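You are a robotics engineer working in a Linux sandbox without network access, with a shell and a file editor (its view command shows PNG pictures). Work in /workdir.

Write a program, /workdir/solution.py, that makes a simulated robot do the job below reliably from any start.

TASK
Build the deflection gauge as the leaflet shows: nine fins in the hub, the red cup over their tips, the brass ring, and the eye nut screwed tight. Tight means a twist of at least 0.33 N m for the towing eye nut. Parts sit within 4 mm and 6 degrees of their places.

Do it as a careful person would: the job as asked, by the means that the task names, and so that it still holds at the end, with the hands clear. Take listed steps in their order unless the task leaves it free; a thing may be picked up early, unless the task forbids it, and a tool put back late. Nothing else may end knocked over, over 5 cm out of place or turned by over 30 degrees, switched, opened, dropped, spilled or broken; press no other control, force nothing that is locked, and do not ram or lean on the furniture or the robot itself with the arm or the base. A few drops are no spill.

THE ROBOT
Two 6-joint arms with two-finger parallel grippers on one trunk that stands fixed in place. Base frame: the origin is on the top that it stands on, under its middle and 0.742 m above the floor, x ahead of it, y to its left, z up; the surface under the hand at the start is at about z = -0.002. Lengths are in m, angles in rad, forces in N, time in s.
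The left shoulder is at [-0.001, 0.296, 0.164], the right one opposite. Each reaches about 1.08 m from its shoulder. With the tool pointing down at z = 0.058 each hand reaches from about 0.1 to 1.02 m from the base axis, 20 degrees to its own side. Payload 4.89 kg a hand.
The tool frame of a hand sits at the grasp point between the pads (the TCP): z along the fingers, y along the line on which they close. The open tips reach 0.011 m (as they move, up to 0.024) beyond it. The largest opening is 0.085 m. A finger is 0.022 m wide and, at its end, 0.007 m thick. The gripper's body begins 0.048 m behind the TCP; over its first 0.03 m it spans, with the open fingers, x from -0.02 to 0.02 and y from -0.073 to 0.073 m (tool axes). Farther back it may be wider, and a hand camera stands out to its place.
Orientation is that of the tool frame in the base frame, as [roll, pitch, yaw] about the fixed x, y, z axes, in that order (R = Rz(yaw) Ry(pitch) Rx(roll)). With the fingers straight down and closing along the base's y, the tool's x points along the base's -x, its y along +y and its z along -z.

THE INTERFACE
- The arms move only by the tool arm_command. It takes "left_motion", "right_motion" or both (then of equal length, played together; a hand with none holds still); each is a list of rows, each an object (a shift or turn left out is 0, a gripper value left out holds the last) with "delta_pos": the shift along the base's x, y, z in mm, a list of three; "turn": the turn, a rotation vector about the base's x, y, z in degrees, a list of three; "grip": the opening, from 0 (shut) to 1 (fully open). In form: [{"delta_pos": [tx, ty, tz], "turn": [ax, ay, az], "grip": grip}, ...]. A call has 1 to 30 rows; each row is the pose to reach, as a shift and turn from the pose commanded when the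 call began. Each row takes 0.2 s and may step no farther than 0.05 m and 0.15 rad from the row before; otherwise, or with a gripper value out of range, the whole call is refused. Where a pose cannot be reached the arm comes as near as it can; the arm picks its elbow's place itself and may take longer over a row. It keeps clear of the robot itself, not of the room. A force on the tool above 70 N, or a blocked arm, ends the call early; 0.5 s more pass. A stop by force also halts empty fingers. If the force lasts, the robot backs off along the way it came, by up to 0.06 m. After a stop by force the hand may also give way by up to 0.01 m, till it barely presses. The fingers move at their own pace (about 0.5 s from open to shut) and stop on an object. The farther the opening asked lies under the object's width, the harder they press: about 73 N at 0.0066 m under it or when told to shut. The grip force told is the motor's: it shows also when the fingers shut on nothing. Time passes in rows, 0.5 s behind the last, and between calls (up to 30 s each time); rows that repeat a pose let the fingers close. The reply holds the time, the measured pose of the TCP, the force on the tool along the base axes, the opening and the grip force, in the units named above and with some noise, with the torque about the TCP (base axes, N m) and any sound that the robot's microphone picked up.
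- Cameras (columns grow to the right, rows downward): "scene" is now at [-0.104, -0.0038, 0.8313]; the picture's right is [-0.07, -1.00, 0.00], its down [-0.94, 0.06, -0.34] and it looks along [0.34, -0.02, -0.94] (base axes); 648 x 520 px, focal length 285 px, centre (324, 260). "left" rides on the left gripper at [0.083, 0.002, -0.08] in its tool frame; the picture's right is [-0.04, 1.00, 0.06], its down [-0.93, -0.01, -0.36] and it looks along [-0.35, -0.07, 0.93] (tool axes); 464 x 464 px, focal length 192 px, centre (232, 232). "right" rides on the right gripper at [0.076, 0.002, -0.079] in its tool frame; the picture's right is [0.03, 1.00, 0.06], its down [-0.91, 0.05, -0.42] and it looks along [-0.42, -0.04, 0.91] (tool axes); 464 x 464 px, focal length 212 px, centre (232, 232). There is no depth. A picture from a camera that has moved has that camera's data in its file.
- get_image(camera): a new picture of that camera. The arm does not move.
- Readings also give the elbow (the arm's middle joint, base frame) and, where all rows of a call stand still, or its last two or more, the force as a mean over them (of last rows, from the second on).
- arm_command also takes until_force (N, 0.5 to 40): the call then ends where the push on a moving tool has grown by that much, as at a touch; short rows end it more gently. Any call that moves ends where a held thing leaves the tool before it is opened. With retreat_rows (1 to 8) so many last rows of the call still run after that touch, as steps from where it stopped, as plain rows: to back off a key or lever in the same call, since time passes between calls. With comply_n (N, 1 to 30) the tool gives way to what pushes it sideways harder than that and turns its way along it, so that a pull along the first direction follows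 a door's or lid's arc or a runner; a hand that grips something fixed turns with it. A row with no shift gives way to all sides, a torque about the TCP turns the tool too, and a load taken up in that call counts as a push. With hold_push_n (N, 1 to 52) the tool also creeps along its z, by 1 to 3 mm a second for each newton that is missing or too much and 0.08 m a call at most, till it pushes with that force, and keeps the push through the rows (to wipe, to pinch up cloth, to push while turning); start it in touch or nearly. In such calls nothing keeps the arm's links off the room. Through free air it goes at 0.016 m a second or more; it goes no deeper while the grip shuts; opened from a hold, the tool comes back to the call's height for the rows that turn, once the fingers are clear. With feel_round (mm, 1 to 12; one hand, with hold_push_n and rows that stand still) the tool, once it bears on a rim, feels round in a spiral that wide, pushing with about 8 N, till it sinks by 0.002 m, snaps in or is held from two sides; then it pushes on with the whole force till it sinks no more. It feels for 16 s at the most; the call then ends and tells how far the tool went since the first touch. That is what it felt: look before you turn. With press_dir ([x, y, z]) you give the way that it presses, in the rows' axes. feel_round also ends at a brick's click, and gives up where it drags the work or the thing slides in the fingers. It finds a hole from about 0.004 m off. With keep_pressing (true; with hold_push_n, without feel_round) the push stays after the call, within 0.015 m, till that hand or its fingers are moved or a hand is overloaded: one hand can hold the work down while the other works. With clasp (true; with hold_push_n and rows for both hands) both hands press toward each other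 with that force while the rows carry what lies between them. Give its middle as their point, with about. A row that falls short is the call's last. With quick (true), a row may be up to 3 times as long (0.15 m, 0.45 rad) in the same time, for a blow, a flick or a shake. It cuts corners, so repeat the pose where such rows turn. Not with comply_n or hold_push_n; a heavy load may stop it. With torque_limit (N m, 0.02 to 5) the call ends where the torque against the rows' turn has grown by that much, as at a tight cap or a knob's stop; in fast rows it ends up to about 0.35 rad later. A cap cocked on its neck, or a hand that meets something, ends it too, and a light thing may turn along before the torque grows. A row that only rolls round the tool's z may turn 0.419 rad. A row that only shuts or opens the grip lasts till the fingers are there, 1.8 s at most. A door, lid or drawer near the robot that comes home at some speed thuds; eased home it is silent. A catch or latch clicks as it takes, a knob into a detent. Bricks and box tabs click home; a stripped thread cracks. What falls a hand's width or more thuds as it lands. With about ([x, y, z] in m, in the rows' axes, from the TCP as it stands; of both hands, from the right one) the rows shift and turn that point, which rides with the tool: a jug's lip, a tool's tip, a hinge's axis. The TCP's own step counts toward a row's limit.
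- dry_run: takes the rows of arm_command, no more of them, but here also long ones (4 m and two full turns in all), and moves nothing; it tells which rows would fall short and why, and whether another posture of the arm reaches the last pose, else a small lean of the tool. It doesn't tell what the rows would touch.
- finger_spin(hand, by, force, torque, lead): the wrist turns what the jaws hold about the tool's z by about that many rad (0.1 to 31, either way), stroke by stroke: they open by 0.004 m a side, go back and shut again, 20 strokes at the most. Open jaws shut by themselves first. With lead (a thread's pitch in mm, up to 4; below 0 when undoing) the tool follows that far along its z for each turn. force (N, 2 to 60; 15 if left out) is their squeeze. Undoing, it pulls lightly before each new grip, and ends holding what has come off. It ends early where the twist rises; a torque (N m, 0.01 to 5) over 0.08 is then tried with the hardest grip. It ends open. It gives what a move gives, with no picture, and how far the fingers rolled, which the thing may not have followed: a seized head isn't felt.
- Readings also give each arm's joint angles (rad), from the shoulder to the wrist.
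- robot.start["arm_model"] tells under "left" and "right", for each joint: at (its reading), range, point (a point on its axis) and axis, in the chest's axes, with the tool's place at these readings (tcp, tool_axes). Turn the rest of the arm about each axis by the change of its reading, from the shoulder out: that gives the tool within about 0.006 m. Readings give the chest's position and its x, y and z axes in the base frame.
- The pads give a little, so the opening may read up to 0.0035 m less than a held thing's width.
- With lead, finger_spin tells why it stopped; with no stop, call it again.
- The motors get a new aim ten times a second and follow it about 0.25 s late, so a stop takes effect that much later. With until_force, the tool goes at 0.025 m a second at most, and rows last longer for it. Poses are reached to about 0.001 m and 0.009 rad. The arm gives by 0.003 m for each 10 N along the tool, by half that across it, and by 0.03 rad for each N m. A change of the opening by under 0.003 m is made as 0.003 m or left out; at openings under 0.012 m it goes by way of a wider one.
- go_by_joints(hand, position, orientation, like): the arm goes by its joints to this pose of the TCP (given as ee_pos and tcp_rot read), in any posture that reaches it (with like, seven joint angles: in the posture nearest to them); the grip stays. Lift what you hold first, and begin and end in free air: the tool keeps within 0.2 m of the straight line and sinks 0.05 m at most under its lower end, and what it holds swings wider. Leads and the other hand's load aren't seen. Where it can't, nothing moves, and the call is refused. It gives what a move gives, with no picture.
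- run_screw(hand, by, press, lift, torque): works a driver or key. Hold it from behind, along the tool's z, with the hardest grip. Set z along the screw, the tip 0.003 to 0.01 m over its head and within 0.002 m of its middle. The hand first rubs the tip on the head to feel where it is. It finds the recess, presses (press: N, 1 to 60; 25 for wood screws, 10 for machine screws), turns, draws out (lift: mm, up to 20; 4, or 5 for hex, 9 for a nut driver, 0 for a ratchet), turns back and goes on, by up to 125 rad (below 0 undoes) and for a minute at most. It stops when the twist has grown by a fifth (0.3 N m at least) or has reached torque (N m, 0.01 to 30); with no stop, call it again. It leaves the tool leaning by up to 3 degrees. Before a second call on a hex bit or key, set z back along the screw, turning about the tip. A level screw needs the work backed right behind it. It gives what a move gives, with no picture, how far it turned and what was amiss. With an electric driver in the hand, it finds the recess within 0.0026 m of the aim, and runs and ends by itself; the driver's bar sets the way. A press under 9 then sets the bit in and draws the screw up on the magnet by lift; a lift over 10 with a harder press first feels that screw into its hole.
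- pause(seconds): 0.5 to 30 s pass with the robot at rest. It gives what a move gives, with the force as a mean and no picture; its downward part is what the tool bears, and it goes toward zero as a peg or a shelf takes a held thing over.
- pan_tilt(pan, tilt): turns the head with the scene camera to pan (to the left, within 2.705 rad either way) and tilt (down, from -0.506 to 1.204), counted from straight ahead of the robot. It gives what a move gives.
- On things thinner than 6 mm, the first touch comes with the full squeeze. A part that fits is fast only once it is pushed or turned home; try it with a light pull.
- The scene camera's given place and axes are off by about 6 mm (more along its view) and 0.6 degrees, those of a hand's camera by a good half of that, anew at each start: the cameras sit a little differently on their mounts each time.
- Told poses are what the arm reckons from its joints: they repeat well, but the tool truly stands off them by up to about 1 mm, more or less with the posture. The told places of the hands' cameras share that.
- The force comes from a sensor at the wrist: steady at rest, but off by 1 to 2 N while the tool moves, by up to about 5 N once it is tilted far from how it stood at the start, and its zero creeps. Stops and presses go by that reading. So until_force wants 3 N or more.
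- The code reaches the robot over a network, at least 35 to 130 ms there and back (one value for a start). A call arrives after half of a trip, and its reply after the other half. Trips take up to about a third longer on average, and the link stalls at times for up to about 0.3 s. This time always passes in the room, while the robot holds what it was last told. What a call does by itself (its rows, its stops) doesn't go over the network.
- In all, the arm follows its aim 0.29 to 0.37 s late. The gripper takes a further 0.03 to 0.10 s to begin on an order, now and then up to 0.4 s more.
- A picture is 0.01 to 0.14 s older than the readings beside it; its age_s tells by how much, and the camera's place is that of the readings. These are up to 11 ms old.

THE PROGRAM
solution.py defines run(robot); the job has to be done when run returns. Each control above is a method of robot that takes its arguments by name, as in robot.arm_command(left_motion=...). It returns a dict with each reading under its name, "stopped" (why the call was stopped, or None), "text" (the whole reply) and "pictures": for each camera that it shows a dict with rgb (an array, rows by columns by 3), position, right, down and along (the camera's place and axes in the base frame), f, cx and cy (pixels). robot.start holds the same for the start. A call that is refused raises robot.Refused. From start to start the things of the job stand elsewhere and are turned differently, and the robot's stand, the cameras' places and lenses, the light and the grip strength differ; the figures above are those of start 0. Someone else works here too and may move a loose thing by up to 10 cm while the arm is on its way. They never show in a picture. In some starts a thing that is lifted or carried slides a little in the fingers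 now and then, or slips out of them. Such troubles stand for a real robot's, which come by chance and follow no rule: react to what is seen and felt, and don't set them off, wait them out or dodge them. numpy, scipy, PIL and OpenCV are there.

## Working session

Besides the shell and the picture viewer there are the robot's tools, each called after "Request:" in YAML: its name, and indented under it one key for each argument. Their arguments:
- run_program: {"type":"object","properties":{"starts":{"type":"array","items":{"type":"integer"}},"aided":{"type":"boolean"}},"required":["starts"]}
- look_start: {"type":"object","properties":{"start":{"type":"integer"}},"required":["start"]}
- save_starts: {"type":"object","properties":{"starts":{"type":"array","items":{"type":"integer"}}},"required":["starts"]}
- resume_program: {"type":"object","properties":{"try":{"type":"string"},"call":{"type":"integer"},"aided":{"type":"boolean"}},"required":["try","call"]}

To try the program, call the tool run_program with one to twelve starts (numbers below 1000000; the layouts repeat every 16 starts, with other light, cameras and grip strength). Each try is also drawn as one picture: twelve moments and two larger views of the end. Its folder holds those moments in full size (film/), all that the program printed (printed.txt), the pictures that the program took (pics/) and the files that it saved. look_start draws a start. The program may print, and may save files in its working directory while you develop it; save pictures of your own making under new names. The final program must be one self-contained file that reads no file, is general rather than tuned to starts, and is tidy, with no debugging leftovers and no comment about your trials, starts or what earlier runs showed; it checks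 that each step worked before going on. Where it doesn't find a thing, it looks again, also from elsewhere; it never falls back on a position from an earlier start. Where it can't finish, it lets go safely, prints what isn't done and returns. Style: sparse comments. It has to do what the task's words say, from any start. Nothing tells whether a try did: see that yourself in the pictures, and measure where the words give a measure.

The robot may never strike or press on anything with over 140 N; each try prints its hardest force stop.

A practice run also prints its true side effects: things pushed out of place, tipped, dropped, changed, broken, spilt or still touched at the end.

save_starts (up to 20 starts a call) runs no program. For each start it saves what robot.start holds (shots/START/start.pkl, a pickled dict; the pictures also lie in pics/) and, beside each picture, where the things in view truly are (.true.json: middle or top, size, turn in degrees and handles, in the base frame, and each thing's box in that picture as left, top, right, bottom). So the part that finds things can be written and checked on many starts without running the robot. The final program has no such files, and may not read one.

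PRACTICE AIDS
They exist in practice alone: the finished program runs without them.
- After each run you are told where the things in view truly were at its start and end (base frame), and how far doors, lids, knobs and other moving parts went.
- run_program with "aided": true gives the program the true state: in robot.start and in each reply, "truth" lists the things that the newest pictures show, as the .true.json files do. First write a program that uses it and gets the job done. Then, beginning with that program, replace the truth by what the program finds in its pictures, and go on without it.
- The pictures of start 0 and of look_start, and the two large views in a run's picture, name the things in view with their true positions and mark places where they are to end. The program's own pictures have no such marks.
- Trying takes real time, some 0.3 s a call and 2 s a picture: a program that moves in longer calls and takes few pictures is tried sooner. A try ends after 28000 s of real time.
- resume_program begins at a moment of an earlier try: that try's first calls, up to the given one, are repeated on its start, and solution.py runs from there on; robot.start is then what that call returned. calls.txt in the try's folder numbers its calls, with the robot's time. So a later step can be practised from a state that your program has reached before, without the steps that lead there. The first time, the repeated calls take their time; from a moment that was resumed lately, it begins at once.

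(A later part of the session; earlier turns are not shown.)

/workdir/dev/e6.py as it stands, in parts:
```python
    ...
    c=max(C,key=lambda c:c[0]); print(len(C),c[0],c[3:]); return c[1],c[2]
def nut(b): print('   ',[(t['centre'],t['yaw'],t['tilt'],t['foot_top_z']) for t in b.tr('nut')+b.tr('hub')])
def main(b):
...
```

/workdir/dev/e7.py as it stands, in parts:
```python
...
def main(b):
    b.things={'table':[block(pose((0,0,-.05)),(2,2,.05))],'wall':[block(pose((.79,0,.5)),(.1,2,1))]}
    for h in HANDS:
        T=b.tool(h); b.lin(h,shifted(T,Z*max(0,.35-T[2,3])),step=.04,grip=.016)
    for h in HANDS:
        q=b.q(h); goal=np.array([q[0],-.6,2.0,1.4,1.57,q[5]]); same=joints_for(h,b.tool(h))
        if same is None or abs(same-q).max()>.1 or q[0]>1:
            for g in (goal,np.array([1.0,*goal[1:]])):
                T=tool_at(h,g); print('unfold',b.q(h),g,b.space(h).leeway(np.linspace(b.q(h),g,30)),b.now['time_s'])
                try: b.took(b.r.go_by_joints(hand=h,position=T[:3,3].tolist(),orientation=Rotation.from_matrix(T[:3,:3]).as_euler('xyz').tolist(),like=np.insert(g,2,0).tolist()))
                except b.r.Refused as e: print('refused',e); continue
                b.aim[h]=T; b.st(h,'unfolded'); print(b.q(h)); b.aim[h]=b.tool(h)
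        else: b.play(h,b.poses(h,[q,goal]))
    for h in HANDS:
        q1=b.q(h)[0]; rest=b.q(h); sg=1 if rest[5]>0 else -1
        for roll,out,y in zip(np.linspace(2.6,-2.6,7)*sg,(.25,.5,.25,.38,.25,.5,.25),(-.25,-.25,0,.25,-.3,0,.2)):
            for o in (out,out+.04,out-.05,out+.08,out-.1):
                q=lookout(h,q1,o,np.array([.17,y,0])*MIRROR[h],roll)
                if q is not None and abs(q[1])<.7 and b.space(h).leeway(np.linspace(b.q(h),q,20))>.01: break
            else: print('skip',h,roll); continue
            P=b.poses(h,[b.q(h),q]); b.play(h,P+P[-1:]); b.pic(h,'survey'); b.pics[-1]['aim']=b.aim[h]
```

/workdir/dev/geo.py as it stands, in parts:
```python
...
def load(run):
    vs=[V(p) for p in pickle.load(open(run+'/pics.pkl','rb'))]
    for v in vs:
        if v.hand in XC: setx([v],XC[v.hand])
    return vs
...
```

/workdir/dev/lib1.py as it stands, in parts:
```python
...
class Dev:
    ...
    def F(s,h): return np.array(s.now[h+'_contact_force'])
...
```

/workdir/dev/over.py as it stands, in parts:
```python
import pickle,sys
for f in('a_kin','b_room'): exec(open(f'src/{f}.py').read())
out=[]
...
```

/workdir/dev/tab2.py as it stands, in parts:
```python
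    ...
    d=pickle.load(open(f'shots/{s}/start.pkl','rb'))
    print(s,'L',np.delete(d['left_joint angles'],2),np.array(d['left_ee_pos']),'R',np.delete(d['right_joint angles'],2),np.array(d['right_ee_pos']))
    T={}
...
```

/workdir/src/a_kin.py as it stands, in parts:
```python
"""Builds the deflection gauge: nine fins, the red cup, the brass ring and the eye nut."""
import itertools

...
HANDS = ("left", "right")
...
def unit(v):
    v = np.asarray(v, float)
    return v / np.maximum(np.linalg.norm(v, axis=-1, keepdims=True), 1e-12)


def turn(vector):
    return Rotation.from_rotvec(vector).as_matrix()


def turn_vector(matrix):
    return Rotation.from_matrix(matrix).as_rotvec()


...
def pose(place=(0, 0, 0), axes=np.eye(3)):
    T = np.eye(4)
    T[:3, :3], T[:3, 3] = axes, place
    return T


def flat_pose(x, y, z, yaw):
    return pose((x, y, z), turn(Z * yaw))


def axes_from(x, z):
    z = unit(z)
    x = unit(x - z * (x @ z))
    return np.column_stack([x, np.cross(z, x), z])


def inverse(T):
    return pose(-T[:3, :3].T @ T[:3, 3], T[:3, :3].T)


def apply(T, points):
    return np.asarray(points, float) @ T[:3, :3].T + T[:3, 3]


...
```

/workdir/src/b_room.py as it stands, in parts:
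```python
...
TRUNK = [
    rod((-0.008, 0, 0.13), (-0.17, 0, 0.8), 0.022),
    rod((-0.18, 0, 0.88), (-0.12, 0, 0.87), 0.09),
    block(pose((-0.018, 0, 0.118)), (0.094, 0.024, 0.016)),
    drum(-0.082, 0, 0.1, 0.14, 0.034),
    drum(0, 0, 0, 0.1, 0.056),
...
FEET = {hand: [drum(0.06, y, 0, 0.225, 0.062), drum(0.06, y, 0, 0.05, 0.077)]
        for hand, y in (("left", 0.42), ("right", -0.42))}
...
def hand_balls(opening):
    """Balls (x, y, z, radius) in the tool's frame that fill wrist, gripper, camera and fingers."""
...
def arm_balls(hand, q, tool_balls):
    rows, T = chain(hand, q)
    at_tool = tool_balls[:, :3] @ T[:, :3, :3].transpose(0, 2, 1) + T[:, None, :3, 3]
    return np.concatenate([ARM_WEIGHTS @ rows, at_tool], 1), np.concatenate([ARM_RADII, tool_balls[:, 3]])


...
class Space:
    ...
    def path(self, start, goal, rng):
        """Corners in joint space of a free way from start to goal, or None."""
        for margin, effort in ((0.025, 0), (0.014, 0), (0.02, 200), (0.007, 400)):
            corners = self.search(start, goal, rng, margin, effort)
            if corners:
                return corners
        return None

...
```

View /workdir/dev/b.png

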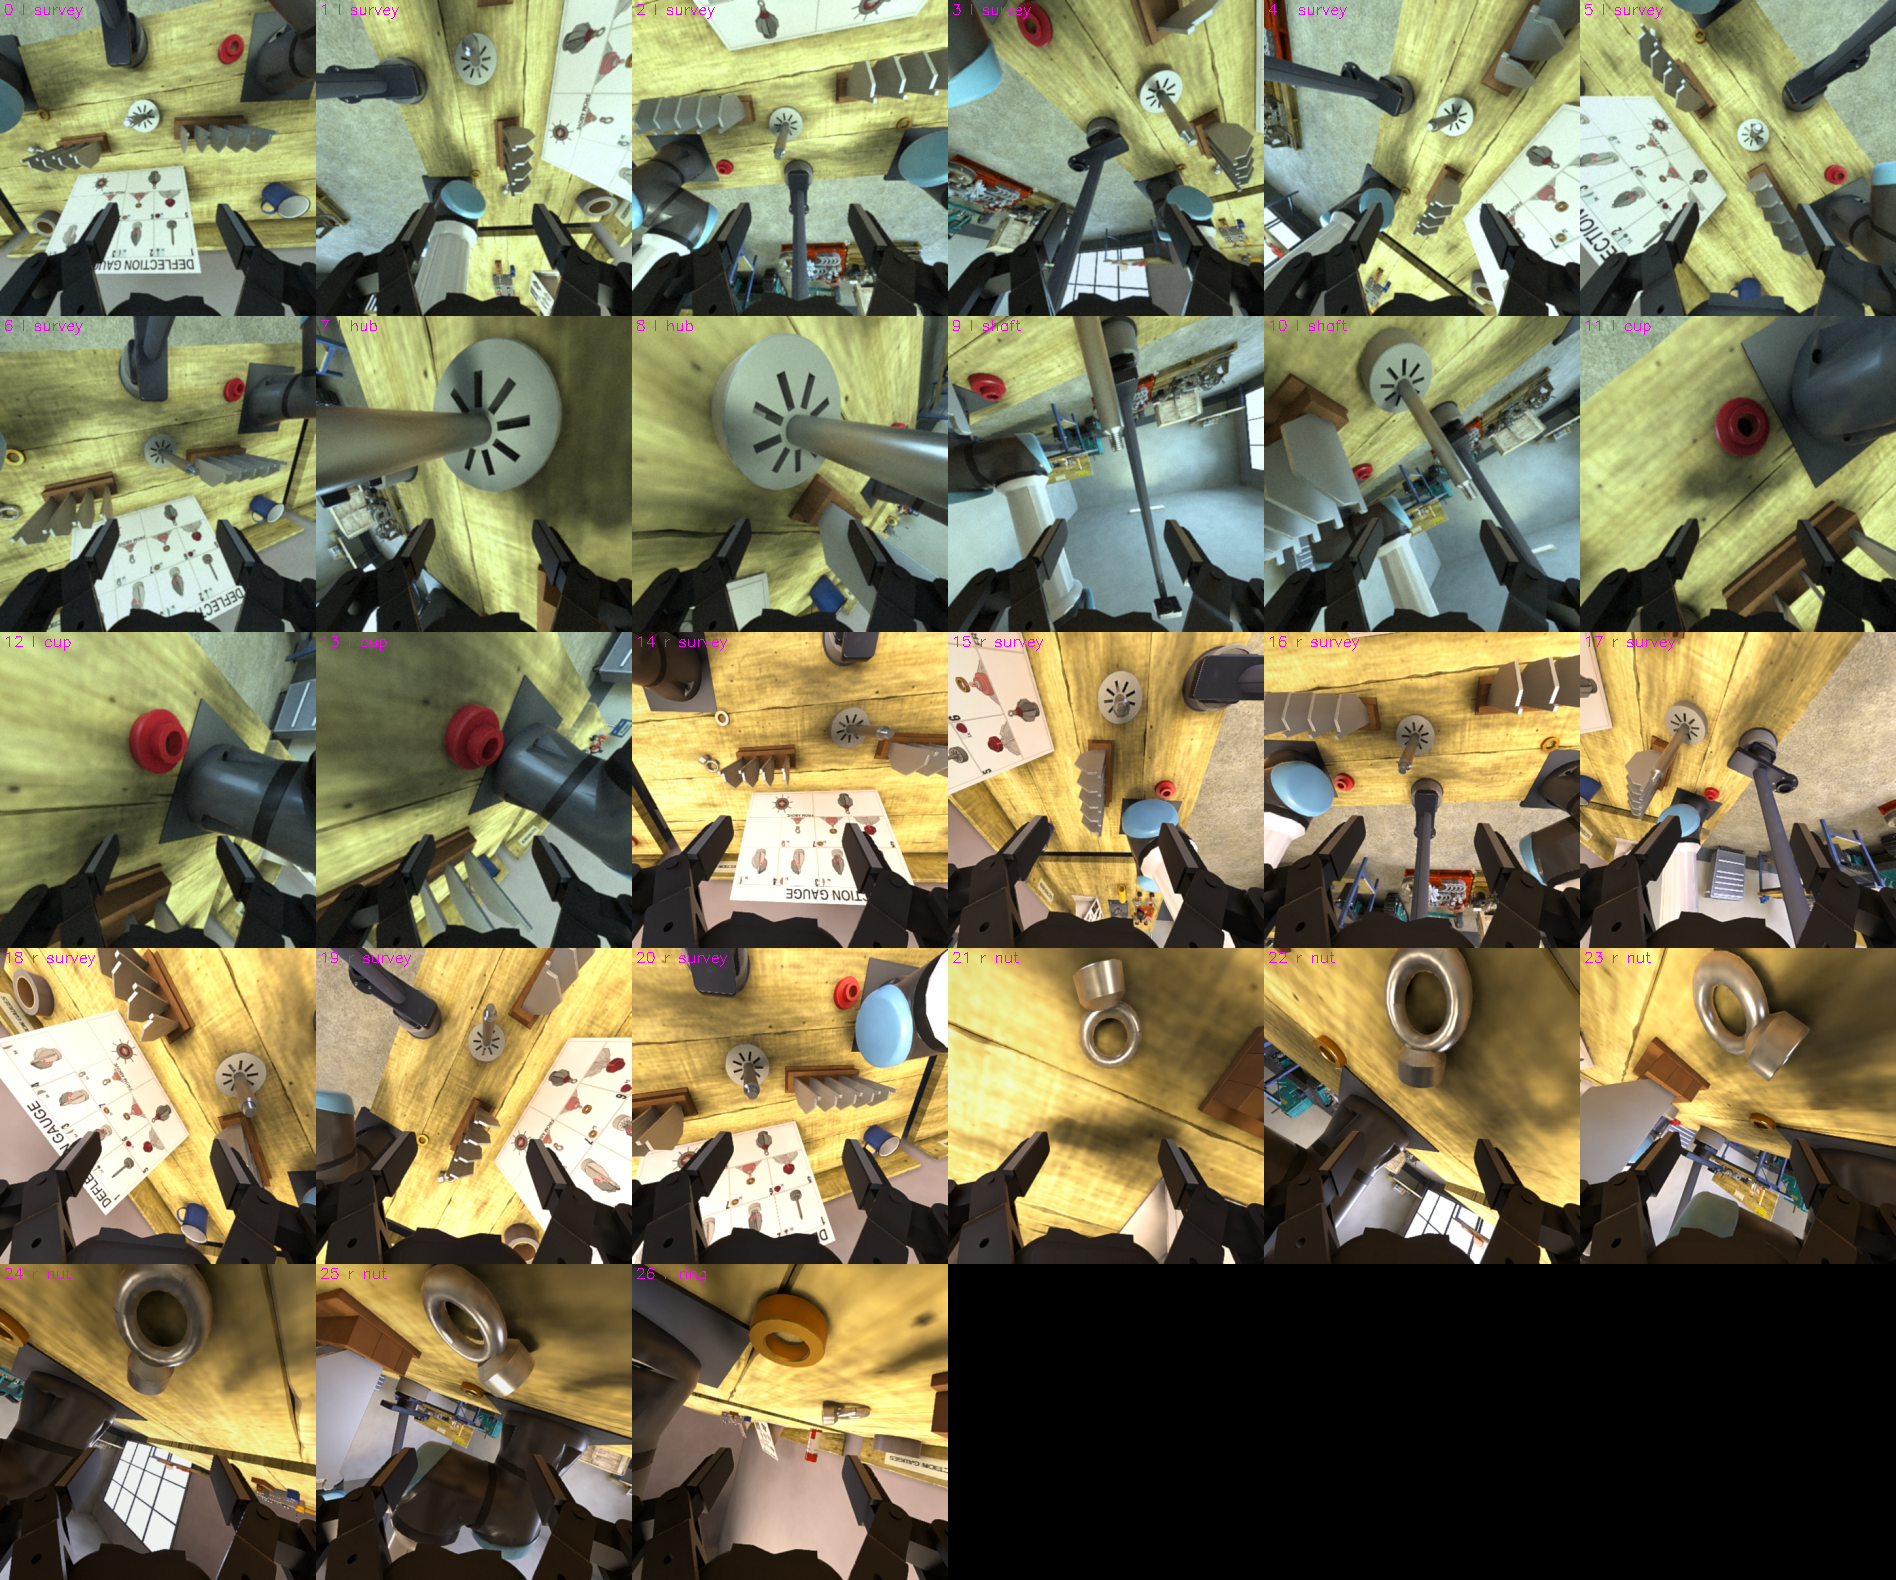

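View /workdir/dev/a.png

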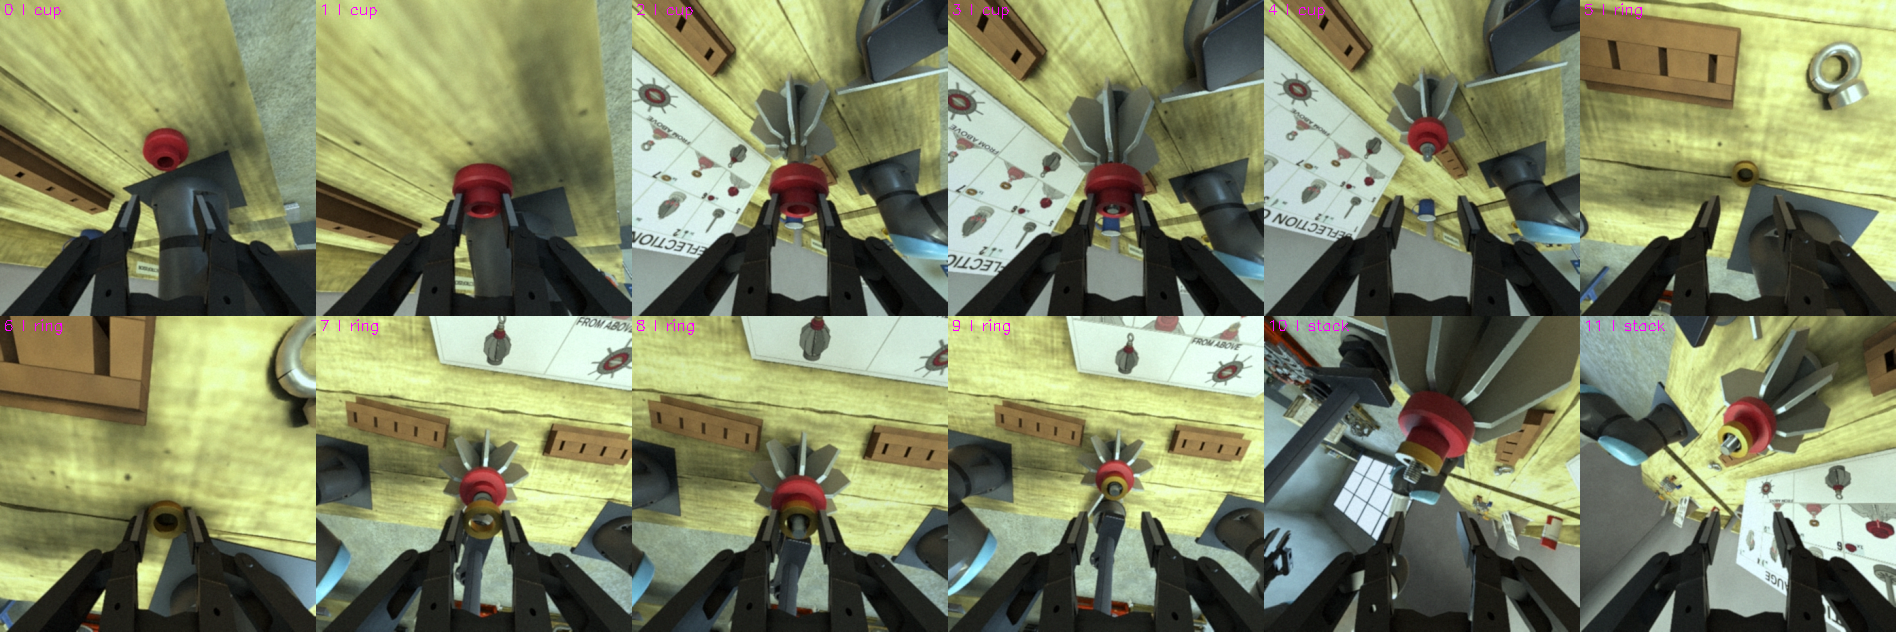

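```bash
cd /workdir && cat > src/c_shapes.py <<'EOF'


# ---------------------------------------------------------------- the parts' shapes

MM = 0.001


class Shape:
    """Triangles, points with tangents on the sharp edges, and chords with normals on the curved faces."""

    def __init__(self, faces=(), edges=(), chords=()):
        self.faces = np.reshape(faces, (-1, 3, 3))
        self.edges = np.reshape(edges, (-1, 2, 3))
        self.chords = np.reshape(chords, (-1, 4, 3))

    def __add__(self, other):
        return Shape(*(np.concatenate(both) for both in zip(vars(self).values(), vars(other).values())))

    def placed(self, T):
        R = T[:3, :3].T
        return Shape(apply(T, self.faces), np.hstack([apply(T, self.edges[:, :1]), self.edges[:, 1:] @ R]),
                     np.hstack([apply(T, self.chords[:, :2]), self.chords[:, 2:] @ R]))

    def outline(self, eye):
        """Points and tangents on the sharp edges, and where the curved faces turn away from the eye."""
        a, b, m, n = self.chords.transpose(1, 0, 2)
        u, v = ((eye - a) * m).sum(1), ((eye - b) * n).sum(1)
        k = u * v < 0
        t = (u[k] / (u[k] - v[k]))[:, None]
        points = a[k] + t * (b - a)[k]
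        tangents = unit(np.cross(m[k] + t * (n - m)[k], eye - points))
        return np.vstack([self.edges[:, 0], points]), np.vstack([self.edges[:, 1], tangents])


def skin(grid):
    a, b, c, d = grid[:-1, :-1], grid[1:, :-1], grid[1:, 1:], grid[:-1, 1:]
    return Shape(np.stack([a, b, c, a, c, d], 2))


def strokes(corners, spacing, closed=True):
    corners, edges = np.array(corners, float), []
    for a, b in zip(corners if closed else corners[:-1], np.roll(corners, -1, 0)):
        n = round(np.linalg.norm(b - a) / spacing)
        edges += [((a + (b - a) * (k + 0.5) / n) * MM, unit(b - a)) for k in range(n)]
    return Shape(edges=edges)


def spokes(count):
    angles = np.linspace(0, 2 * np.pi, count + 1)
    return np.column_stack([np.cos(angles), np.sin(angles), 0 * angles])


def lathe(profile, sharp, spacing):
    """A turned part from (radius, height) pairs; sharp lists those that show as a circle."""
    profile, out = np.array(profile) * MM, spokes(32)
    shape = skin(np.array([r * spokes(16) + z * Z for r, z in profile]))
    for r, z in profile[list(sharp)]:
        shape += Shape(edges=[(r * u + z * Z, np.cross(Z, u)) for u in spokes(int(2 * np.pi * r / MM / spacing))[1:]])
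    for a, b in zip(profile, profile[1:]):
        normals = unit((b - a)[1] * out - (b - a)[0] * Z)
        n = round(abs(b - a)[1] / MM / spacing) if b[1] > a[1] else 0
        for r, z in (a + (b - a) * (k + 0.5) / n for k in range(n)):
            points = r * out + z * Z
            shape += Shape(chords=np.stack([points[:-1], points[1:], normals[:-1], normals[1:]], 1))
    return shape


def torus(major, minor):
    out, around = spokes(24)[:, None], spokes(16)[None]
    normals = out * around[..., :1] + Z * around[..., 1:2]
    grid = (major * out + minor * normals) * MM
    across = np.stack([grid[1:, :-1], grid[1:, 1:], normals[1:, :-1], normals[1:, 1:]], 2)
    along = np.stack([grid[:-1, 1::2], grid[1:, 1::2], normals[:-1, 1::2], normals[1:, 1::2]], 2)
    return skin(grid[:, ::2]) + Shape(chords=across) + Shape(chords=along)


def prism(section, half, middle, spacing):
    """A section of (x, z) corners, all in sight of its middle, drawn out along y."""
    rims = np.array([[(x, y, z) for x, z in section + section[:1]] for y in (-half, half)])
    hubs = np.array([[(middle[0], y, middle[1])] * (len(section) + 1) for y in (-half, half)])
    shape = skin(np.array([hubs[0], rims[0], rims[1], hubs[1]]) * MM)
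    for corners in [*rims, *rims.transpose(1, 0, 2)[1:]]:
        shape += strokes(corners, spacing, closed=False)
    return shape


def hub_shape(radius=48, top=31.5, inner=13.8, outer=33.6, half=2.9, shaft=10.2, neck=192, stud=5.5, tip=212.5):
    shape = lathe([(radius, 0), (radius, top), (shaft, top), (shaft, neck), (stud, neck + 5), (stud, tip), (0, tip)],
                  (0, 1, 3, 5), 5)
    slot = strokes([(inner, -half, top), (outer, -half, top), (outer, half, top), (inner, half, top)], 3.5)
    return sum((slot.placed(flat_pose(0, 0, 0, k * SLOT_ANGLE)) for k in range(FINS)), shape)


def fin_shape(foot=18.7, step=24.6, heel=31, wide=59.7, low=59.8, high=111.3, ledge=23, neck=147, tip=8, top=159.5):
    return prism([(0, 0), (foot, 0), (foot, step), (heel, step), (wide, low), (wide, high), (ledge, neck), (tip, neck),
                  (tip, top - 2.5), (tip - 2.5, top), (0, top)], 2.5, (4, 80), 5)


def cup_shape(radius=30.5, skirt=16, brim=27, shelf=19, boss=17.6, bore=10.6, top=31):
    return lathe([(bore, 15), (24, 15), (radius - 1.5, 0), (radius, 0), (radius, skirt), (brim, shelf), (boss, shelf),
                  (boss, top), (bore, top), (bore, 15)], (0, 3, 4, 6, 7, 8), 3.5)


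def ring_shape(radius=18.65, bore=10.6, top=10.2):
    return lathe([(bore, 0), (radius, 0), (radius, top), (bore, top), (bore, 0)], range(4), 2.5)


def nut_shape(radius=14.5, collar=16, neck=8, top=21, major=17.2, minor=5.2, eye=38.5):
    return (lathe([(6, 12), (6, 0), (radius, 0), (radius, collar), (neck, top), (0, top)], (1, 2, 3), 3)
            + torus(major, minor).placed(pose(Z * eye * MM, turn(Y * np.pi / 2))))


def rack_shape(slots, foot=36, sole=8, side=25, top=33, end=18):
    half = (slots - 1) * RACK_PITCH / MM / 2 + end
    return prism([(-foot, 0), (foot, 0), (foot, sole), (side, sole), (side, top), (-side, top), (-side, sole),
                  (-foot, sole)], half, (0, 4), 8)


FINS = 9
SLOT_ANGLE = 2 * np.pi / FINS
RACK_PITCH = 0.0435
EOF
cat > src/d_sight.py <<'EOF'


# ---------------------------------------------------------------- pictures

def balls_in(solid):
    """A row of balls that about fills a solid."""
    frame, half, rim, is_round = solid
    k = 2 if is_round else half.argmax()
    radius = half[0] if is_round else np.sort(half)[1] + rim
    end = max(half[k] + rim - 0.6 * radius, 0)
    centres = apply(inverse(frame), np.linspace(-end, end, int(3 * end / radius) + 2)[:, None] * np.eye(3)[k])
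    return np.column_stack([centres, np.full(len(centres), radius)])


FIXED_BALLS = np.vstack([balls_in(solid) for solid in TRUNK + FEET["left"] + FEET["right"]])


def ball_ranges(eye, rays, balls):
    """How far each ray from the eye runs before it meets a ball."""
    centres = (balls[:, :3] - eye).astype(np.float32)
    outside = (centres ** 2).sum(1) - balls[:, 3].astype(np.float32) ** 2
    along = rays.astype(np.float32) @ centres[outside > 0].T
    inside = along ** 2 - outside[outside > 0]
    return np.where((inside > 0) & (along > 0), along - np.sqrt(np.abs(inside)), 9.0).min(-1)


def face_ranges(eye, rays, faces):
    """How far each ray from the eye runs before it meets a triangle."""
    if not len(rays):
        return np.zeros(0)
    axes = axes_from(unit((0.3, 0.5, 0.8)), rays.mean(0))
    rays, corners = (rays @ axes).astype(np.float32), ((faces - eye) @ axes).astype(np.float32)
    flat, spread = (v[..., :2] / np.maximum(v[..., 2:], 1e-4) for v in (corners, rays))
    a, b, c = corners[np.all((flat.max(1) > spread.min(0)) & (flat.min(1) < spread.max(0)), 1)].transpose(1, 0, 2)
    volume = (a * np.cross(b, c)).sum(1)
    real = np.abs(volume) > 1e-11
    u, v, w = (rays @ (np.cross(p, q)[real].T / volume[real]) for p, q in ((b, c), (c, a), (a, b)))
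    return 1 / np.where(np.minimum(np.minimum(u, v), w) >= 0, u + v + w, 0).max(1, initial=0.1)


def sample(image, pixels, method=cv2.INTER_LINEAR):
    pixels = np.asarray(pixels, np.float32)
    values = cv2.remap(image, pixels.reshape(len(pixels), -1, 2), None, method)
    return values.reshape(pixels.shape[:-1] + image.shape[2:])


def doubled(directions):
    """Directions at twice their angle, so that opposite ones are alike."""
    x, y = directions[..., 0], directions[..., 1]
    return np.stack([x * x - y * y, 2 * x * y], -1) / (x * x + y * y + 1e-18)[..., None]


def edge_field(tone):
    """At each pixel, the doubled direction of the colour's steepest change, times that change."""
    gx, gy = (cv2.Scharr(tone, cv2.CV_32F, k, 1 - k, scale=1 / 32) for k in (1, 0))
    field = np.dstack([(gx * gx - gy * gy) @ np.ones(3, np.float32), (2 * gx * gy) @ np.ones(3, np.float32)])
    return field / np.sqrt(np.hypot(field[..., :1], field[..., 1:]) + 1e-12)


def crests(field, grain):
    """The edge field thinned to its crests, with strong edges all counting alike."""
    strength = np.hypot(field[..., 0], field[..., 1]) + 1e-9
    return field * ((strength / cv2.dilate(strength, np.ones((3, 3)))) ** 4 * strength
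                    / (strength ** 2 + grain ** 2))[..., None]


class View:
    """One picture of a hand's camera."""

    def __init__(self, picture, hand, mount, robot_balls):
        u, _, vt = np.linalg.svd(np.column_stack([picture["right"], picture["down"], picture["along"]]))
        self.told, self.hand, self.mount = pose(picture["position"], u @ vt), hand, mount
        self.rgb, self.focal = np.asarray(picture["rgb"]), picture["f"]
        self.centre = np.array([picture["cx"], picture["cy"]]) - 0.5
        self.extent = np.array(self.rgb.shape[1::-1])
        self.robot_balls = np.vstack([robot_balls, FIXED_BALLS])
        self.tone = np.log(cv2.GaussianBlur(self.rgb.astype(np.float32), (0, 0), 0.6) + 25)
        self.edges = edge_field(self.tone)
        self.grain = 2.5 * float(np.median(np.linalg.norm(self.edges[:len(self.rgb) // 2], axis=-1))) + 0.005
        self.blurs = {}

    @property
    def T(self):
        return self.told @ self.mount

    @property
    def eye(self):
        return self.T[:3, 3]

    def project(self, points):
        local = apply(inverse(self.T), points)
        return self.centre + self.focal * local[..., :2] / np.maximum(local[..., 2:], 1e-3)

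    def rays(self, pixels):
        flat = (pixels - self.centre) / self.focal
        return unit(np.concatenate([flat, np.ones_like(flat[..., :1])], -1) @ self.T[:3, :3].T)

    def on_level(self, pixels, z):
        rays = self.rays(pixels)
        return self.eye + rays * (z - self.eye[2]) / rays[..., 2:]

    def frames(self, pixels):
        return np.all((pixels > 3) & (pixels < self.extent - 4), -1)

    @functools.cached_property
    def robot_ranges(self):
        grid = np.dstack(np.meshgrid(*(np.arange(1.5, n, 4) for n in self.extent)))
        ranges = cv2.erode(ball_ranges(self.eye, self.rays(grid), self.robot_balls), np.ones((3, 3)))
        return cv2.resize(ranges, tuple(self.extent), interpolation=cv2.INTER_NEAREST)

    def open_to(self, points):
        """The pixels of a grid of points, and which of them are in the picture and not behind the robot."""
        pixels = self.project(points)
        free = sample(self.robot_ranges, pixels, cv2.INTER_NEAREST) > np.linalg.norm(points - self.eye, axis=-1)
        return pixels, free & self.frames(pixels)

    def lines(self, blur):
        if blur not in self.blurs:
            field = cv2.GaussianBlur(crests(self.edges, self.grain), (0, 0), blur) * (1.5 + 1.3 * blur)
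            self.blurs[blur] = field / np.sqrt(1 + (field ** 2).sum(-1, keepdims=True))
        return self.blurs[blur]

    def outline(self, shape, T, size, blockers=None):
        """The shape's edge points and tangents that show here, in its own frame."""
        eye = self.eye
        points, tangents = shape.outline(apply(inverse(T), eye) / size)
        world = apply(T, points * size)
        ranges, rays = np.linalg.norm(world - eye, axis=1), unit(world - eye)
        keep = np.flatnonzero(self.frames(self.project(world)) & (np.abs((rays @ T[:3, :3] * tangents).sum(1)) < 0.98))
        keep = keep[ball_ranges(eye, rays[keep], self.robot_balls) > ranges[keep]]
        keep = keep[face_ranges(eye, rays[keep], apply(T, shape.faces * size)) > ranges[keep] - 0.0012]
        if blockers is not None:
            keep = keep[face_ranges(eye, rays[keep], blockers) > ranges[keep] - 0.002]
        return points[keep], tangents[keep]

    def normals(self, points, tangents):
        along = unit(self.project(points + 1e-4 * tangents) - self.project(points))
        return along[:, ::-1] * (1, -1)


def level_grid(low, high, cell, z):
    xs, ys = np.meshgrid(np.arange(low[0], high[0], cell), np.arange(low[1], high[1], cell))
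    return np.dstack([xs, ys, np.full_like(xs, z)])


# ---------------------------------------------------------------- where the cameras really sit

def grain_matches(views, z, reach, cell=0.0015, half=13):
    """Pixels of pairs of views that show the same patch of the bench's grain."""
    grid, maps, found = level_grid((-0.15, -0.7), (0.7, 0.7), cell, z), [], []
    for view in views:
        pixels, shown = view.open_to(grid)
        image = sample(view.tone.mean(-1), pixels, cv2.INTER_CUBIC)
        shown = (shown & (unit(view.eye - grid)[..., 2] > 0.55)).astype(np.uint8)
        maps.append((cv2.GaussianBlur(image, (0, 0), 0.6) - cv2.GaussianBlur(image, (0, 0), 4),
                     cv2.erode(shown, np.ones((2 * (half + reach) + 1,) * 2), borderValue=0)))
    wide = half + reach
    for a, b in itertools.combinations(range(len(views)), 2):
        pairs = []
        for i, j in np.argwhere((maps[a][1] & maps[b][1])[::18, ::18]) * 18:
            likeness = cv2.matchTemplate(maps[b][0][i - wide:i + wide + 1, j - wide:j + wide + 1],
                                         maps[a][0][i - half:i + half + 1, j - half:j + half + 1], cv2.TM_CCOEFF_NORMED)
            _, best, _, (x, y) = cv2.minMaxLoc(likeness)
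            if best < 0.75 or min(x, y) == 0 or max(x, y) == 2 * reach:
                continue
            n = likeness[y - 1:y + 2, x - 1:x + 2].astype(float).T
            skew = (n[2, 2] + n[0, 0] - n[0, 2] - n[2, 0]) / 4
            curve = -np.array([[n[2, 1] - 2 * n[1, 1] + n[0, 1], skew], [skew, n[1, 2] - 2 * n[1, 1] + n[1, 0]]])
            if np.linalg.eigvalsh(curve)[0] > 0.025:
                shift = np.linalg.solve(curve, [n[2, 1] - n[0, 1], n[1, 2] - n[1, 0]]) / 2 + (x - reach, y - reach)
                pairs.append((grid[i, j], grid[i, j] + np.append(shift * cell, 0)))
        if pairs:
            first, second = np.transpose(pairs, (1, 0, 2))
            found.append((views[a], views[a].project(first), views[b], views[b].project(second)))
    return found


def calibrate(views, z):
    """Corrects the mount that one camera's views share till they agree about the bench; gives its height."""
    mount = views[0].mount
    x = np.array([*mount[:3, 3], *turn_vector(mount[:3, :3]), z])

    def misses(x, matches):
        mount[:] = pose(x[:3], turn(x[3:6]))
        apart = [(a.on_level(p, x[6]) - b.on_level(q, x[6]))[:, :2].ravel() / MM for a, p, b, q in matches]
        return np.concatenate(apart + [x * 30])

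    for reach in (8, 3):
        matches = grain_matches(views, x[6], reach)
        for scale in (2.0, 0.3):
            x = optimize.least_squares(misses, x, args=(matches,), loss="cauchy", f_scale=scale, x_scale=0.01).x
        left = np.abs(misses(x, matches))
    return x[6], int((left < 0.6).sum() // 2)


# ---------------------------------------------------------------- fitting shapes to edges

class Slack:
    """How far a pose may be off: shifts and turns in a frame, and a share of the size."""

    def __init__(self, frame, shifts, turns, size=0.0):
        self.frame = frame
        self.spread = np.array([*np.broadcast_to(shifts, 3), *np.broadcast_to(turns, 3), size])

    def moves(self, steps):
        steps = np.atleast_2d(steps) * self.spread
        moves = np.tile(np.eye(4), (len(steps), 1, 1))
        moves[:, :3, :3], moves[:, :3, 3] = turn(steps[:, 3:6]), steps[:, :3]
        return self.frame @ moves @ inverse(self.frame), np.exp(steps[:, 6])

    def carry(self, steps, T, size, points):
        moves, growth = self.moves(steps)
        poses = moves @ T
        return size * growth[:, None, None] * (points @ poses[:, :3, :3].transpose(0, 2, 1)) + poses[:, None, :3, 3]


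class Fit:
    """A shape's pose, found by laying its edges on those in the views."""

    def __init__(self, shape, T, size, slack, views, blockers=None):
        self.shape, self.first, self.slack, self.views, self.blockers = shape, (T, size), slack, views, blockers
        self.step = np.zeros(7)
        self.score, self.count, self.doubt = 0.0, 0, slack.spread

    @property
    def T(self):
        return self.slack.moves(self.step)[0][0] @ self.first[0]

    @property
    def size(self):
        return self.slack.moves(self.step)[1][0] * self.first[1]

    def sighted(self, most):
        T, size, rng = self.T, self.size, np.random.default_rng(0)
        for view in self.views:
            points, tangents = view.outline(self.shape, T, size, self.blockers)
            keep = rng.permutation(len(points))[:most]
            if len(keep) > 3:
                yield view, points[keep], view.normals(apply(T, points[keep] * size), tangents[keep] @ T[:3, :3].T)

    def search(self, blurs=(4, 2, 2, 1), tries=500):
        """Tries many poses within the slack, closing in on the best."""
        rng, sighted = np.random.default_rng(0), list(self.sighted(max(50, 400 // len(self.views))))
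        if sighted:
            best, spread = self.step[None], 1.0
            for blur in blurs:
                steps = np.vstack([best, best[rng.integers(len(best), size=tries)] + rng.normal(0, spread, (tries, 7))])
                votes = [(sample(view.lines(blur), view.project(self.slack.carry(steps, *self.first, points)))
                          * doubled(normals)).sum(-1) for view, points, normals in sighted]
                scores = np.hstack(votes).mean(1) - 0.004 * (steps[:, self.slack.spread > 0] ** 2).sum(1)
                best, spread = steps[np.argsort(-scores)[:tries // 50]], spread * 0.4
            self.step = best[0]
        return self

    def refine(self, reaches=(4, 2.5, 1.5)):
        for reach in reaches:
            offsets, rates, peaks, places = np.arange(-reach - 1, reach + 1.1, 0.5), [], [], []
            for view, points, normals in self.sighted(400):
                probes = self.step + np.vstack([np.zeros(7), 1e-3 * np.eye(7)])
                pixels = view.project(self.slack.carry(probes, *self.first, points))
                rates.append(((pixels[1:] - pixels[0]) * normals).sum(-1).T / 1e-3)
                across = sample(view.edges, pixels[0][:, None] + offsets[:, None] * normals[:, None], cv2.INTER_CUBIC)
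                strength = (across * doubled(normals)[:, None]).sum(-1) / view.grain
                before, at, after = strength[:, :-2], strength[:, 1:-1], strength[:, 2:]
                aligned = at * view.grain > 0.6 * np.linalg.norm(across[:, 1:-1], axis=-1)
                peaks.append(np.where(aligned & (at > before) & (at >= after), at ** 2 / (at ** 2 + 1), 0))
                places.append(offsets[1:-1] + 0.25 * (after - before) / np.maximum(2 * at - before - after, 1e-6))
            if not rates:
                self.score, self.count = 0.0, 0
                return self
            rates, peaks, places = np.vstack(rates), np.vstack(peaks), np.vstack(places)
            change, rows = np.zeros(7), np.arange(len(rates))
            for width in np.geomspace(reach * 0.8, max(reach * 0.3, 0.7), 6):
                pull = peaks * np.exp(-0.5 * ((places - (rates @ change)[:, None]) / width) ** 2)
                pick = pull.argmax(1)
                weighted = rates.T * pull[rows, pick] / (1 + width ** 2)
                stiffness = weighted @ rates + np.eye(7)
                change = np.linalg.solve(stiffness, weighted @ places[rows, pick] - self.step)
            self.step = self.step + change
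            self.score, self.count = pull.max(1).mean(), len(rows)
            self.doubt = np.sqrt(np.diag(np.linalg.inv(stiffness))) * self.slack.spread
        return self
EOF
sed -i 's/^import itertools/import functools\nimport itertools/' src/a_kin.py
cat > dev/v.py <<'EOF'
import pickle,sys,time,glob,os
for f in ('a_kin','b_room','c_shapes','d_sight'): exec(compile(open(f'src/{f}.py').read(),f'src/{f}.py','exec'))
np.set_printoptions(precision=3,suppress=True,linewidth=200)
D=np.radians
def rballs(last):
    out=[]
    for h in HANDS:
        c,r=arm_balls(h,np.delete(last[h+'_joint angles'],2),hand_balls(last[h+'_width'])); out.append(np.column_stack([c[0],r]))
    return np.vstack(out)
def load(run,mounts=None):
    mounts=mounts or {h:np.eye(4) for h in HANDS}; vs=[]
    for p in pickle.load(open(run+'/pics.pkl','rb')):
        if p['cam'] in HANDS:
            v=View(p,p['cam'],mounts[p['cam']],rballs(p['last'])); v.p=p; v.tag=p['tag']; vs.append(v)
    return vs
def calibrated(run):
    f=run+'/cal.pkl'
    if os.path.exists(f):
        m,z=pickle.load(open(f,'rb')); return load(run,m),z
    m={h:np.eye(4) for h in HANDS}; vs=load(run,m); z={}
    for h in HANDS:
        t=time.time(); z[h],n=calibrate([v for v in vs if v.hand==h and v.tag=='survey'],-.005)
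        print(run,h,n,round(z[h]*1000,2),m[h][:3,3]*1000,turn_vector(m[h][:3,:3])*1000,round(time.time()-t,1),[t['foot_top_z'][0] for t in truth(vs,'hub')])
    pickle.dump((m,z),open(f,'wb')); return vs,z
def truth(vs,name):
    T={}
    for v in vs:
        for t in v.p['truth']:
            if name in t['name'] and all(np.linalg.norm(np.subtract(k,t['centre']))>.005 for k in T): T[tuple(t['centre'])]=t
    return list(T.values())
SURV=sorted(glob.glob('runs/01[45]_*'),key=lambda r:int(r.split('start')[1])%16)
def overlay(v,items,size=300,blockers=None,pad=12):
    P=[v.project(apply(T,v.outline(sh,T,s,blockers)[0]*s)) for sh,T,s in items]; A=np.vstack(P)
    if len(A)<4: return None
    c=(A.min(0)+A.max(0))/2; K=size/(np.ptp(A,axis=0).max()+2*pad)
    im=cv2.warpAffine(v.rgb,np.array([[K,0,size/2-K*c[0]],[0,K,size/2-K*c[1]]]),(size,size),flags=cv2.INTER_CUBIC)
    for p,col in zip(P,itertools.cycle([(0,255,255),(255,0,255),(0,255,0),(0,0,255)])):
        for x in (p-c)*K+size/2: cv2.circle(im,(int(x[0]*16),int(x[1]*16)),12,col,-1,cv2.LINE_AA,4)
    return im
def show(ims,cols=6,out='dev/a.png'):
    ims=[i for i in ims if i is not None]; h=max(i.shape[0] for i in ims); w=max(i.shape[1] for i in ims); cols=min(cols,len(ims))
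    ims=[np.pad(i if i.ndim==3 else np.dstack([i]*3),((0,h-i.shape[0]),(0,w-i.shape[1]),(0,0))) for i in ims]
    while len(ims)%cols: ims.append(ims[0]*0)
    cv2.imwrite(out,np.vstack([np.hstack(ims[i:i+cols]) for i in range(0,len(ims),cols)])[...,::-1])
EOF
cat > dev/t1.py <<'EOF'
exec(open('dev/v.py').read())
for r in SURV+['runs/005_start0']: calibrated(r)
EOF
python3 dev/t1.py
```

```text
runs/015_start0 left 1434 -1.94 [-1.316 -1.381  0.487] [ 1.382 -1.772  3.012] 3.3 [-0.002]
runs/015_start0 right 1437 -2.14 [ 4.458 -0.325  4.942] [-4.421 -6.484 -1.399] 2.9 [-0.002]
runs/015_start1 left 1488 -4.15 [-0.535  1.888 -2.979] [-8.672  0.174 -0.922] 2.9 [-0.004]
runs/015_start1 right 1065 -4.0 [ 3.266 -2.044  4.199] [ 1.527  4.513 -2.7  ] 3.0 [-0.004]
runs/015_start18 left 1243 -2.84 [-1.166 -0.651  0.313] [5.148 2.684 1.232] 2.7 [-0.003]
runs/015_start18 right 1305 -2.86 [3.267 0.004 9.048] [ 1.833  3.129 -0.483] 3.0 [-0.003]
runs/015_start3 left 919 -8.85 [-2.408 -0.139  6.335] [ 5.143 -1.618  8.243] 3.1 [-0.009]
runs/015_start3 right 1241 -9.0 [-0.982  1.667  2.288] [-9.766  0.123  7.041] 2.5 [-0.009]
runs/014_start4 left 1408 -7.12 [ 3.975 -3.528 -0.573] [1.396 0.312 0.616] 3.1 [-0.007]
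runs/014_start4 right 1518 -6.57 [-1.402 -1.332  3.61 ] [-4.58   1.985  0.713] 2.7 [-0.007]
runs/015_start5 left 1215 -2.15 [ 0.716 -1.355  5.787] [-2.905  9.256 -5.539] 2.6 [-0.002]
runs/015_start5 right 1992 -2.06 [ 2.49  -4.029  6.631] [ 5.054 -4.077 -4.521] 3.2 [-0.002]
runs/015_start6 left 1307 -4.51 [-1.004 -2.94  -0.24 ] [-1.396 -0.198  1.223] 3.6 [-0.005]
runs/015_start6 right 1756 -4.74 [-0.941 -1.989  1.607] [ 0.274  1.037 -2.195] 3.0 [-0.005]
runs/014_start7 left 1614 -6.79 [-2.461 -1.725 -4.895] [-6.077  3.21  -1.67 ] 2.9 [-0.006]
runs/014_start7 right 1849 -7.08 [ 1.171 -2.948 -2.478] [ 4.363  1.169 -5.232] 2.8 [-0.006]
runs/015_start8 left 1207 -2.14 [-0.132  0.338  7.115] [-0.964  2.586  3.487] 2.8 [-0.002]
runs/015_start8 right 1498 -2.11 [ 0.024  1.172 -4.126] [ 0.557 -2.088 -2.084] 2.9 [-0.002]
runs/015_start9 left 1642 -2.11 [ 0.918 -2.233  1.641] [1.825 2.689 3.383] 2.7 [-0.002]
runs/015_start9 right 1327 -1.36 [0.169 1.388 1.812] [-6.123 -0.522  2.731] 2.9 [-0.002]
runs/015_start10 left 1349 -5.77 [-1.657  1.629 -6.64 ] [ 1.236 -1.689 -7.315] 2.8 [-0.006]
runs/015_start10 right 1049 -5.6 [ 0.928  2.461 -1.287] [-0.537 -4.993 -1.658] 2.9 [-0.006]
runs/015_start11 left 1187 -4.12 [0.893 0.485 6.682] [ 1.904 -0.198 -1.62 ] 2.5 [-0.004]
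runs/015_start11 right 1112 -3.29 [-0.039  0.158 -6.567] [-3.222 -1.854  3.14 ] 2.6 [-0.004]
runs/014_start13 left 1705 -3.84 [ 0.777 -2.508 -8.036] [-1.136  0.669 -2.192] 3.2 [-0.004]
runs/014_start13 right 1351 -4.26 [-2.183 -0.878 -3.157] [-7.155  3.948  9.354] 3.0 [-0.004]
runs/015_start14 left 1158 -7.05 [-2.099 -0.488 -3.307] [4.014 1.318 2.728] 3.2 [-0.007]
runs/015_start14 right 1256 -7.08 [-0.326  1.206 -0.539] [-6.65  -1.837  3.115] 2.8 [-0.007]
runs/014_start15 left 1586 -4.27 [-1.097 -0.038  5.814] [3.808 1.692 5.929] 2.9 [-0.004]
runs/014_start15 right 1611 -3.27 [1.813 1.239 4.177] [ 2.277 -2.671  1.268] 3.0 [-0.004]
runs/005_start0 left 2464 -1.89 [-1.394 -1.287  1.019] [ 1.803 -1.607  4.283] 4.2 [-0.002]
runs/005_start0 right 1779 -2.93 [ 4.592 -0.228  5.311] [-3.658 -6.612 -1.272] 3.5 [-0.002]
```

```bash
cd /workdir && cat > dev/t2.py <<'EOF'
exec(open('dev/v.py').read())
v5,z=calibrated('runs/005_start0'); m={v.hand:v.mount for v in v5}
v6,v7,v12,v13,v15=(load(f'runs/{n}_start0',m) for n in('006','007','012','013','015'))
L=lambda vs:[v for v in vs if v.hand=='left']; R=lambda vs:[v for v in vs if v.hand=='right']
zn=np.array([np.cos(D(42))*np.cos(D(13)),np.sin(D(42))*np.cos(D(13)),-np.sin(D(13))])
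N=pose((.306,-.370,.008),axes_from(Z,zn))@pose((0,0,-.0302))
J={'hub':(hub_shape,flat_pose(.1885,.033,z['left'],D(-113)),v5[7:11]+v5[:7]),
 'cup':(cup_shape,flat_pose(.03,.274,z['left'],0),v5[11:14]+[v7[5],v12[0],v5[3]]),
 'ring':(ring_shape,flat_pose(.173,-.309,z['right'],0),[v5[26],v7[3],v13[0],v5[22],v5[23],v12[5]]),
 'nut':(nut_shape,N,v5[21:26]+v7[2:5]),
 'rack':(functools.partial(rack_shape,4),flat_pose(.279,-.187,z['left'],D(5)),[v12[i] for i in(5,6,7,2,3,4,8,9)]),
 'fin':(fin_shape,flat_pose(.289,-.121,.086,D(5))@pose((-.03,0,-.08)),[v5[i] for i in(16,18,19,20,14,15)]),
 'fin2':(fin_shape,flat_pose(.247,.146,.086,0)@pose((-.03,0,-.08)),[v5[i] for i in(10,8,2,4,5,6)]+[v7[0]]),}
if __name__=='__main__':
  ims=[]
  for k,(f,T,vs) in J.items():
    t=time.time(); F=Fit(f(),T,1,Slack(pose(T[:3,3]),(.003,.003,.001),(.03,.03,.05)),vs).search(); t1=time.time(); F.refine()
    print(k,F.T[:3,3]*1000,turn_vector(F.T[:3,:3]@T[:3,:3].T),F.score,F.count,F.doubt*1000,t1-t,time.time()-t1)
    ims+=[overlay(v,[(F.shape,F.T,1)],290) for v in vs[:6]]
  show(ims)
EOF
python3 dev/t2.py
```

```text
hub [188.073  33.804  -0.824] [ 0.004  0.003 -0.005] 0.5494746612929953 2712 [0.064 0.061 0.092 0.76  0.895 2.139 0.   ] 0.387876033782959 0.06163144111633301
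cup [ 30.153 274.093  -3.334] [-0.001 -0.018 -0.   ] 0.47140553183947215 914 [ 0.109  0.132  0.143  5.189  4.826 49.994  0.   ] 0.1914205551147461 0.028079509735107422
ring [ 172.741 -308.49    -2.474] [ 0.009 -0.011  0.   ] 0.5559815240703493 627 [ 0.077  0.09   0.06   5.202  5.372 49.996  0.   ] 0.2250199317932129 0.021320104598999023
nut [ 282.363 -391.01    14.94 ] [ 0.028 -0.001 -0.017] 0.402612944568497 686 [0.094 0.08  0.144 4.286 4.424 3.256 0.   ] 0.19777393341064453 0.03543400764465332
rack [ 279.004 -187.135   -3.492] [-0.005 -0.084 -0.   ] 0.5408643612070514 792 [0.095 0.214 0.236 4.505 3.667 1.339 0.   ] 0.24013590812683105 0.024463891983032227
fin [ 258.62  -122.494    6.018] [ 0.005  0.004 -0.002] 0.4877576736935147 619 [0.453 0.441 0.419 3.113 3.661 5.867 0.   ] 0.1795978546142578 0.018649816513061523
fin2 [216.793 145.042   7.081] [-0.006 -0.001  0.011] 0.4428293214448811 725 [0.233 0.384 0.222 2.767 2.35  5.626 0.   ] 0.08502817153930664 0.022092580795288086
```

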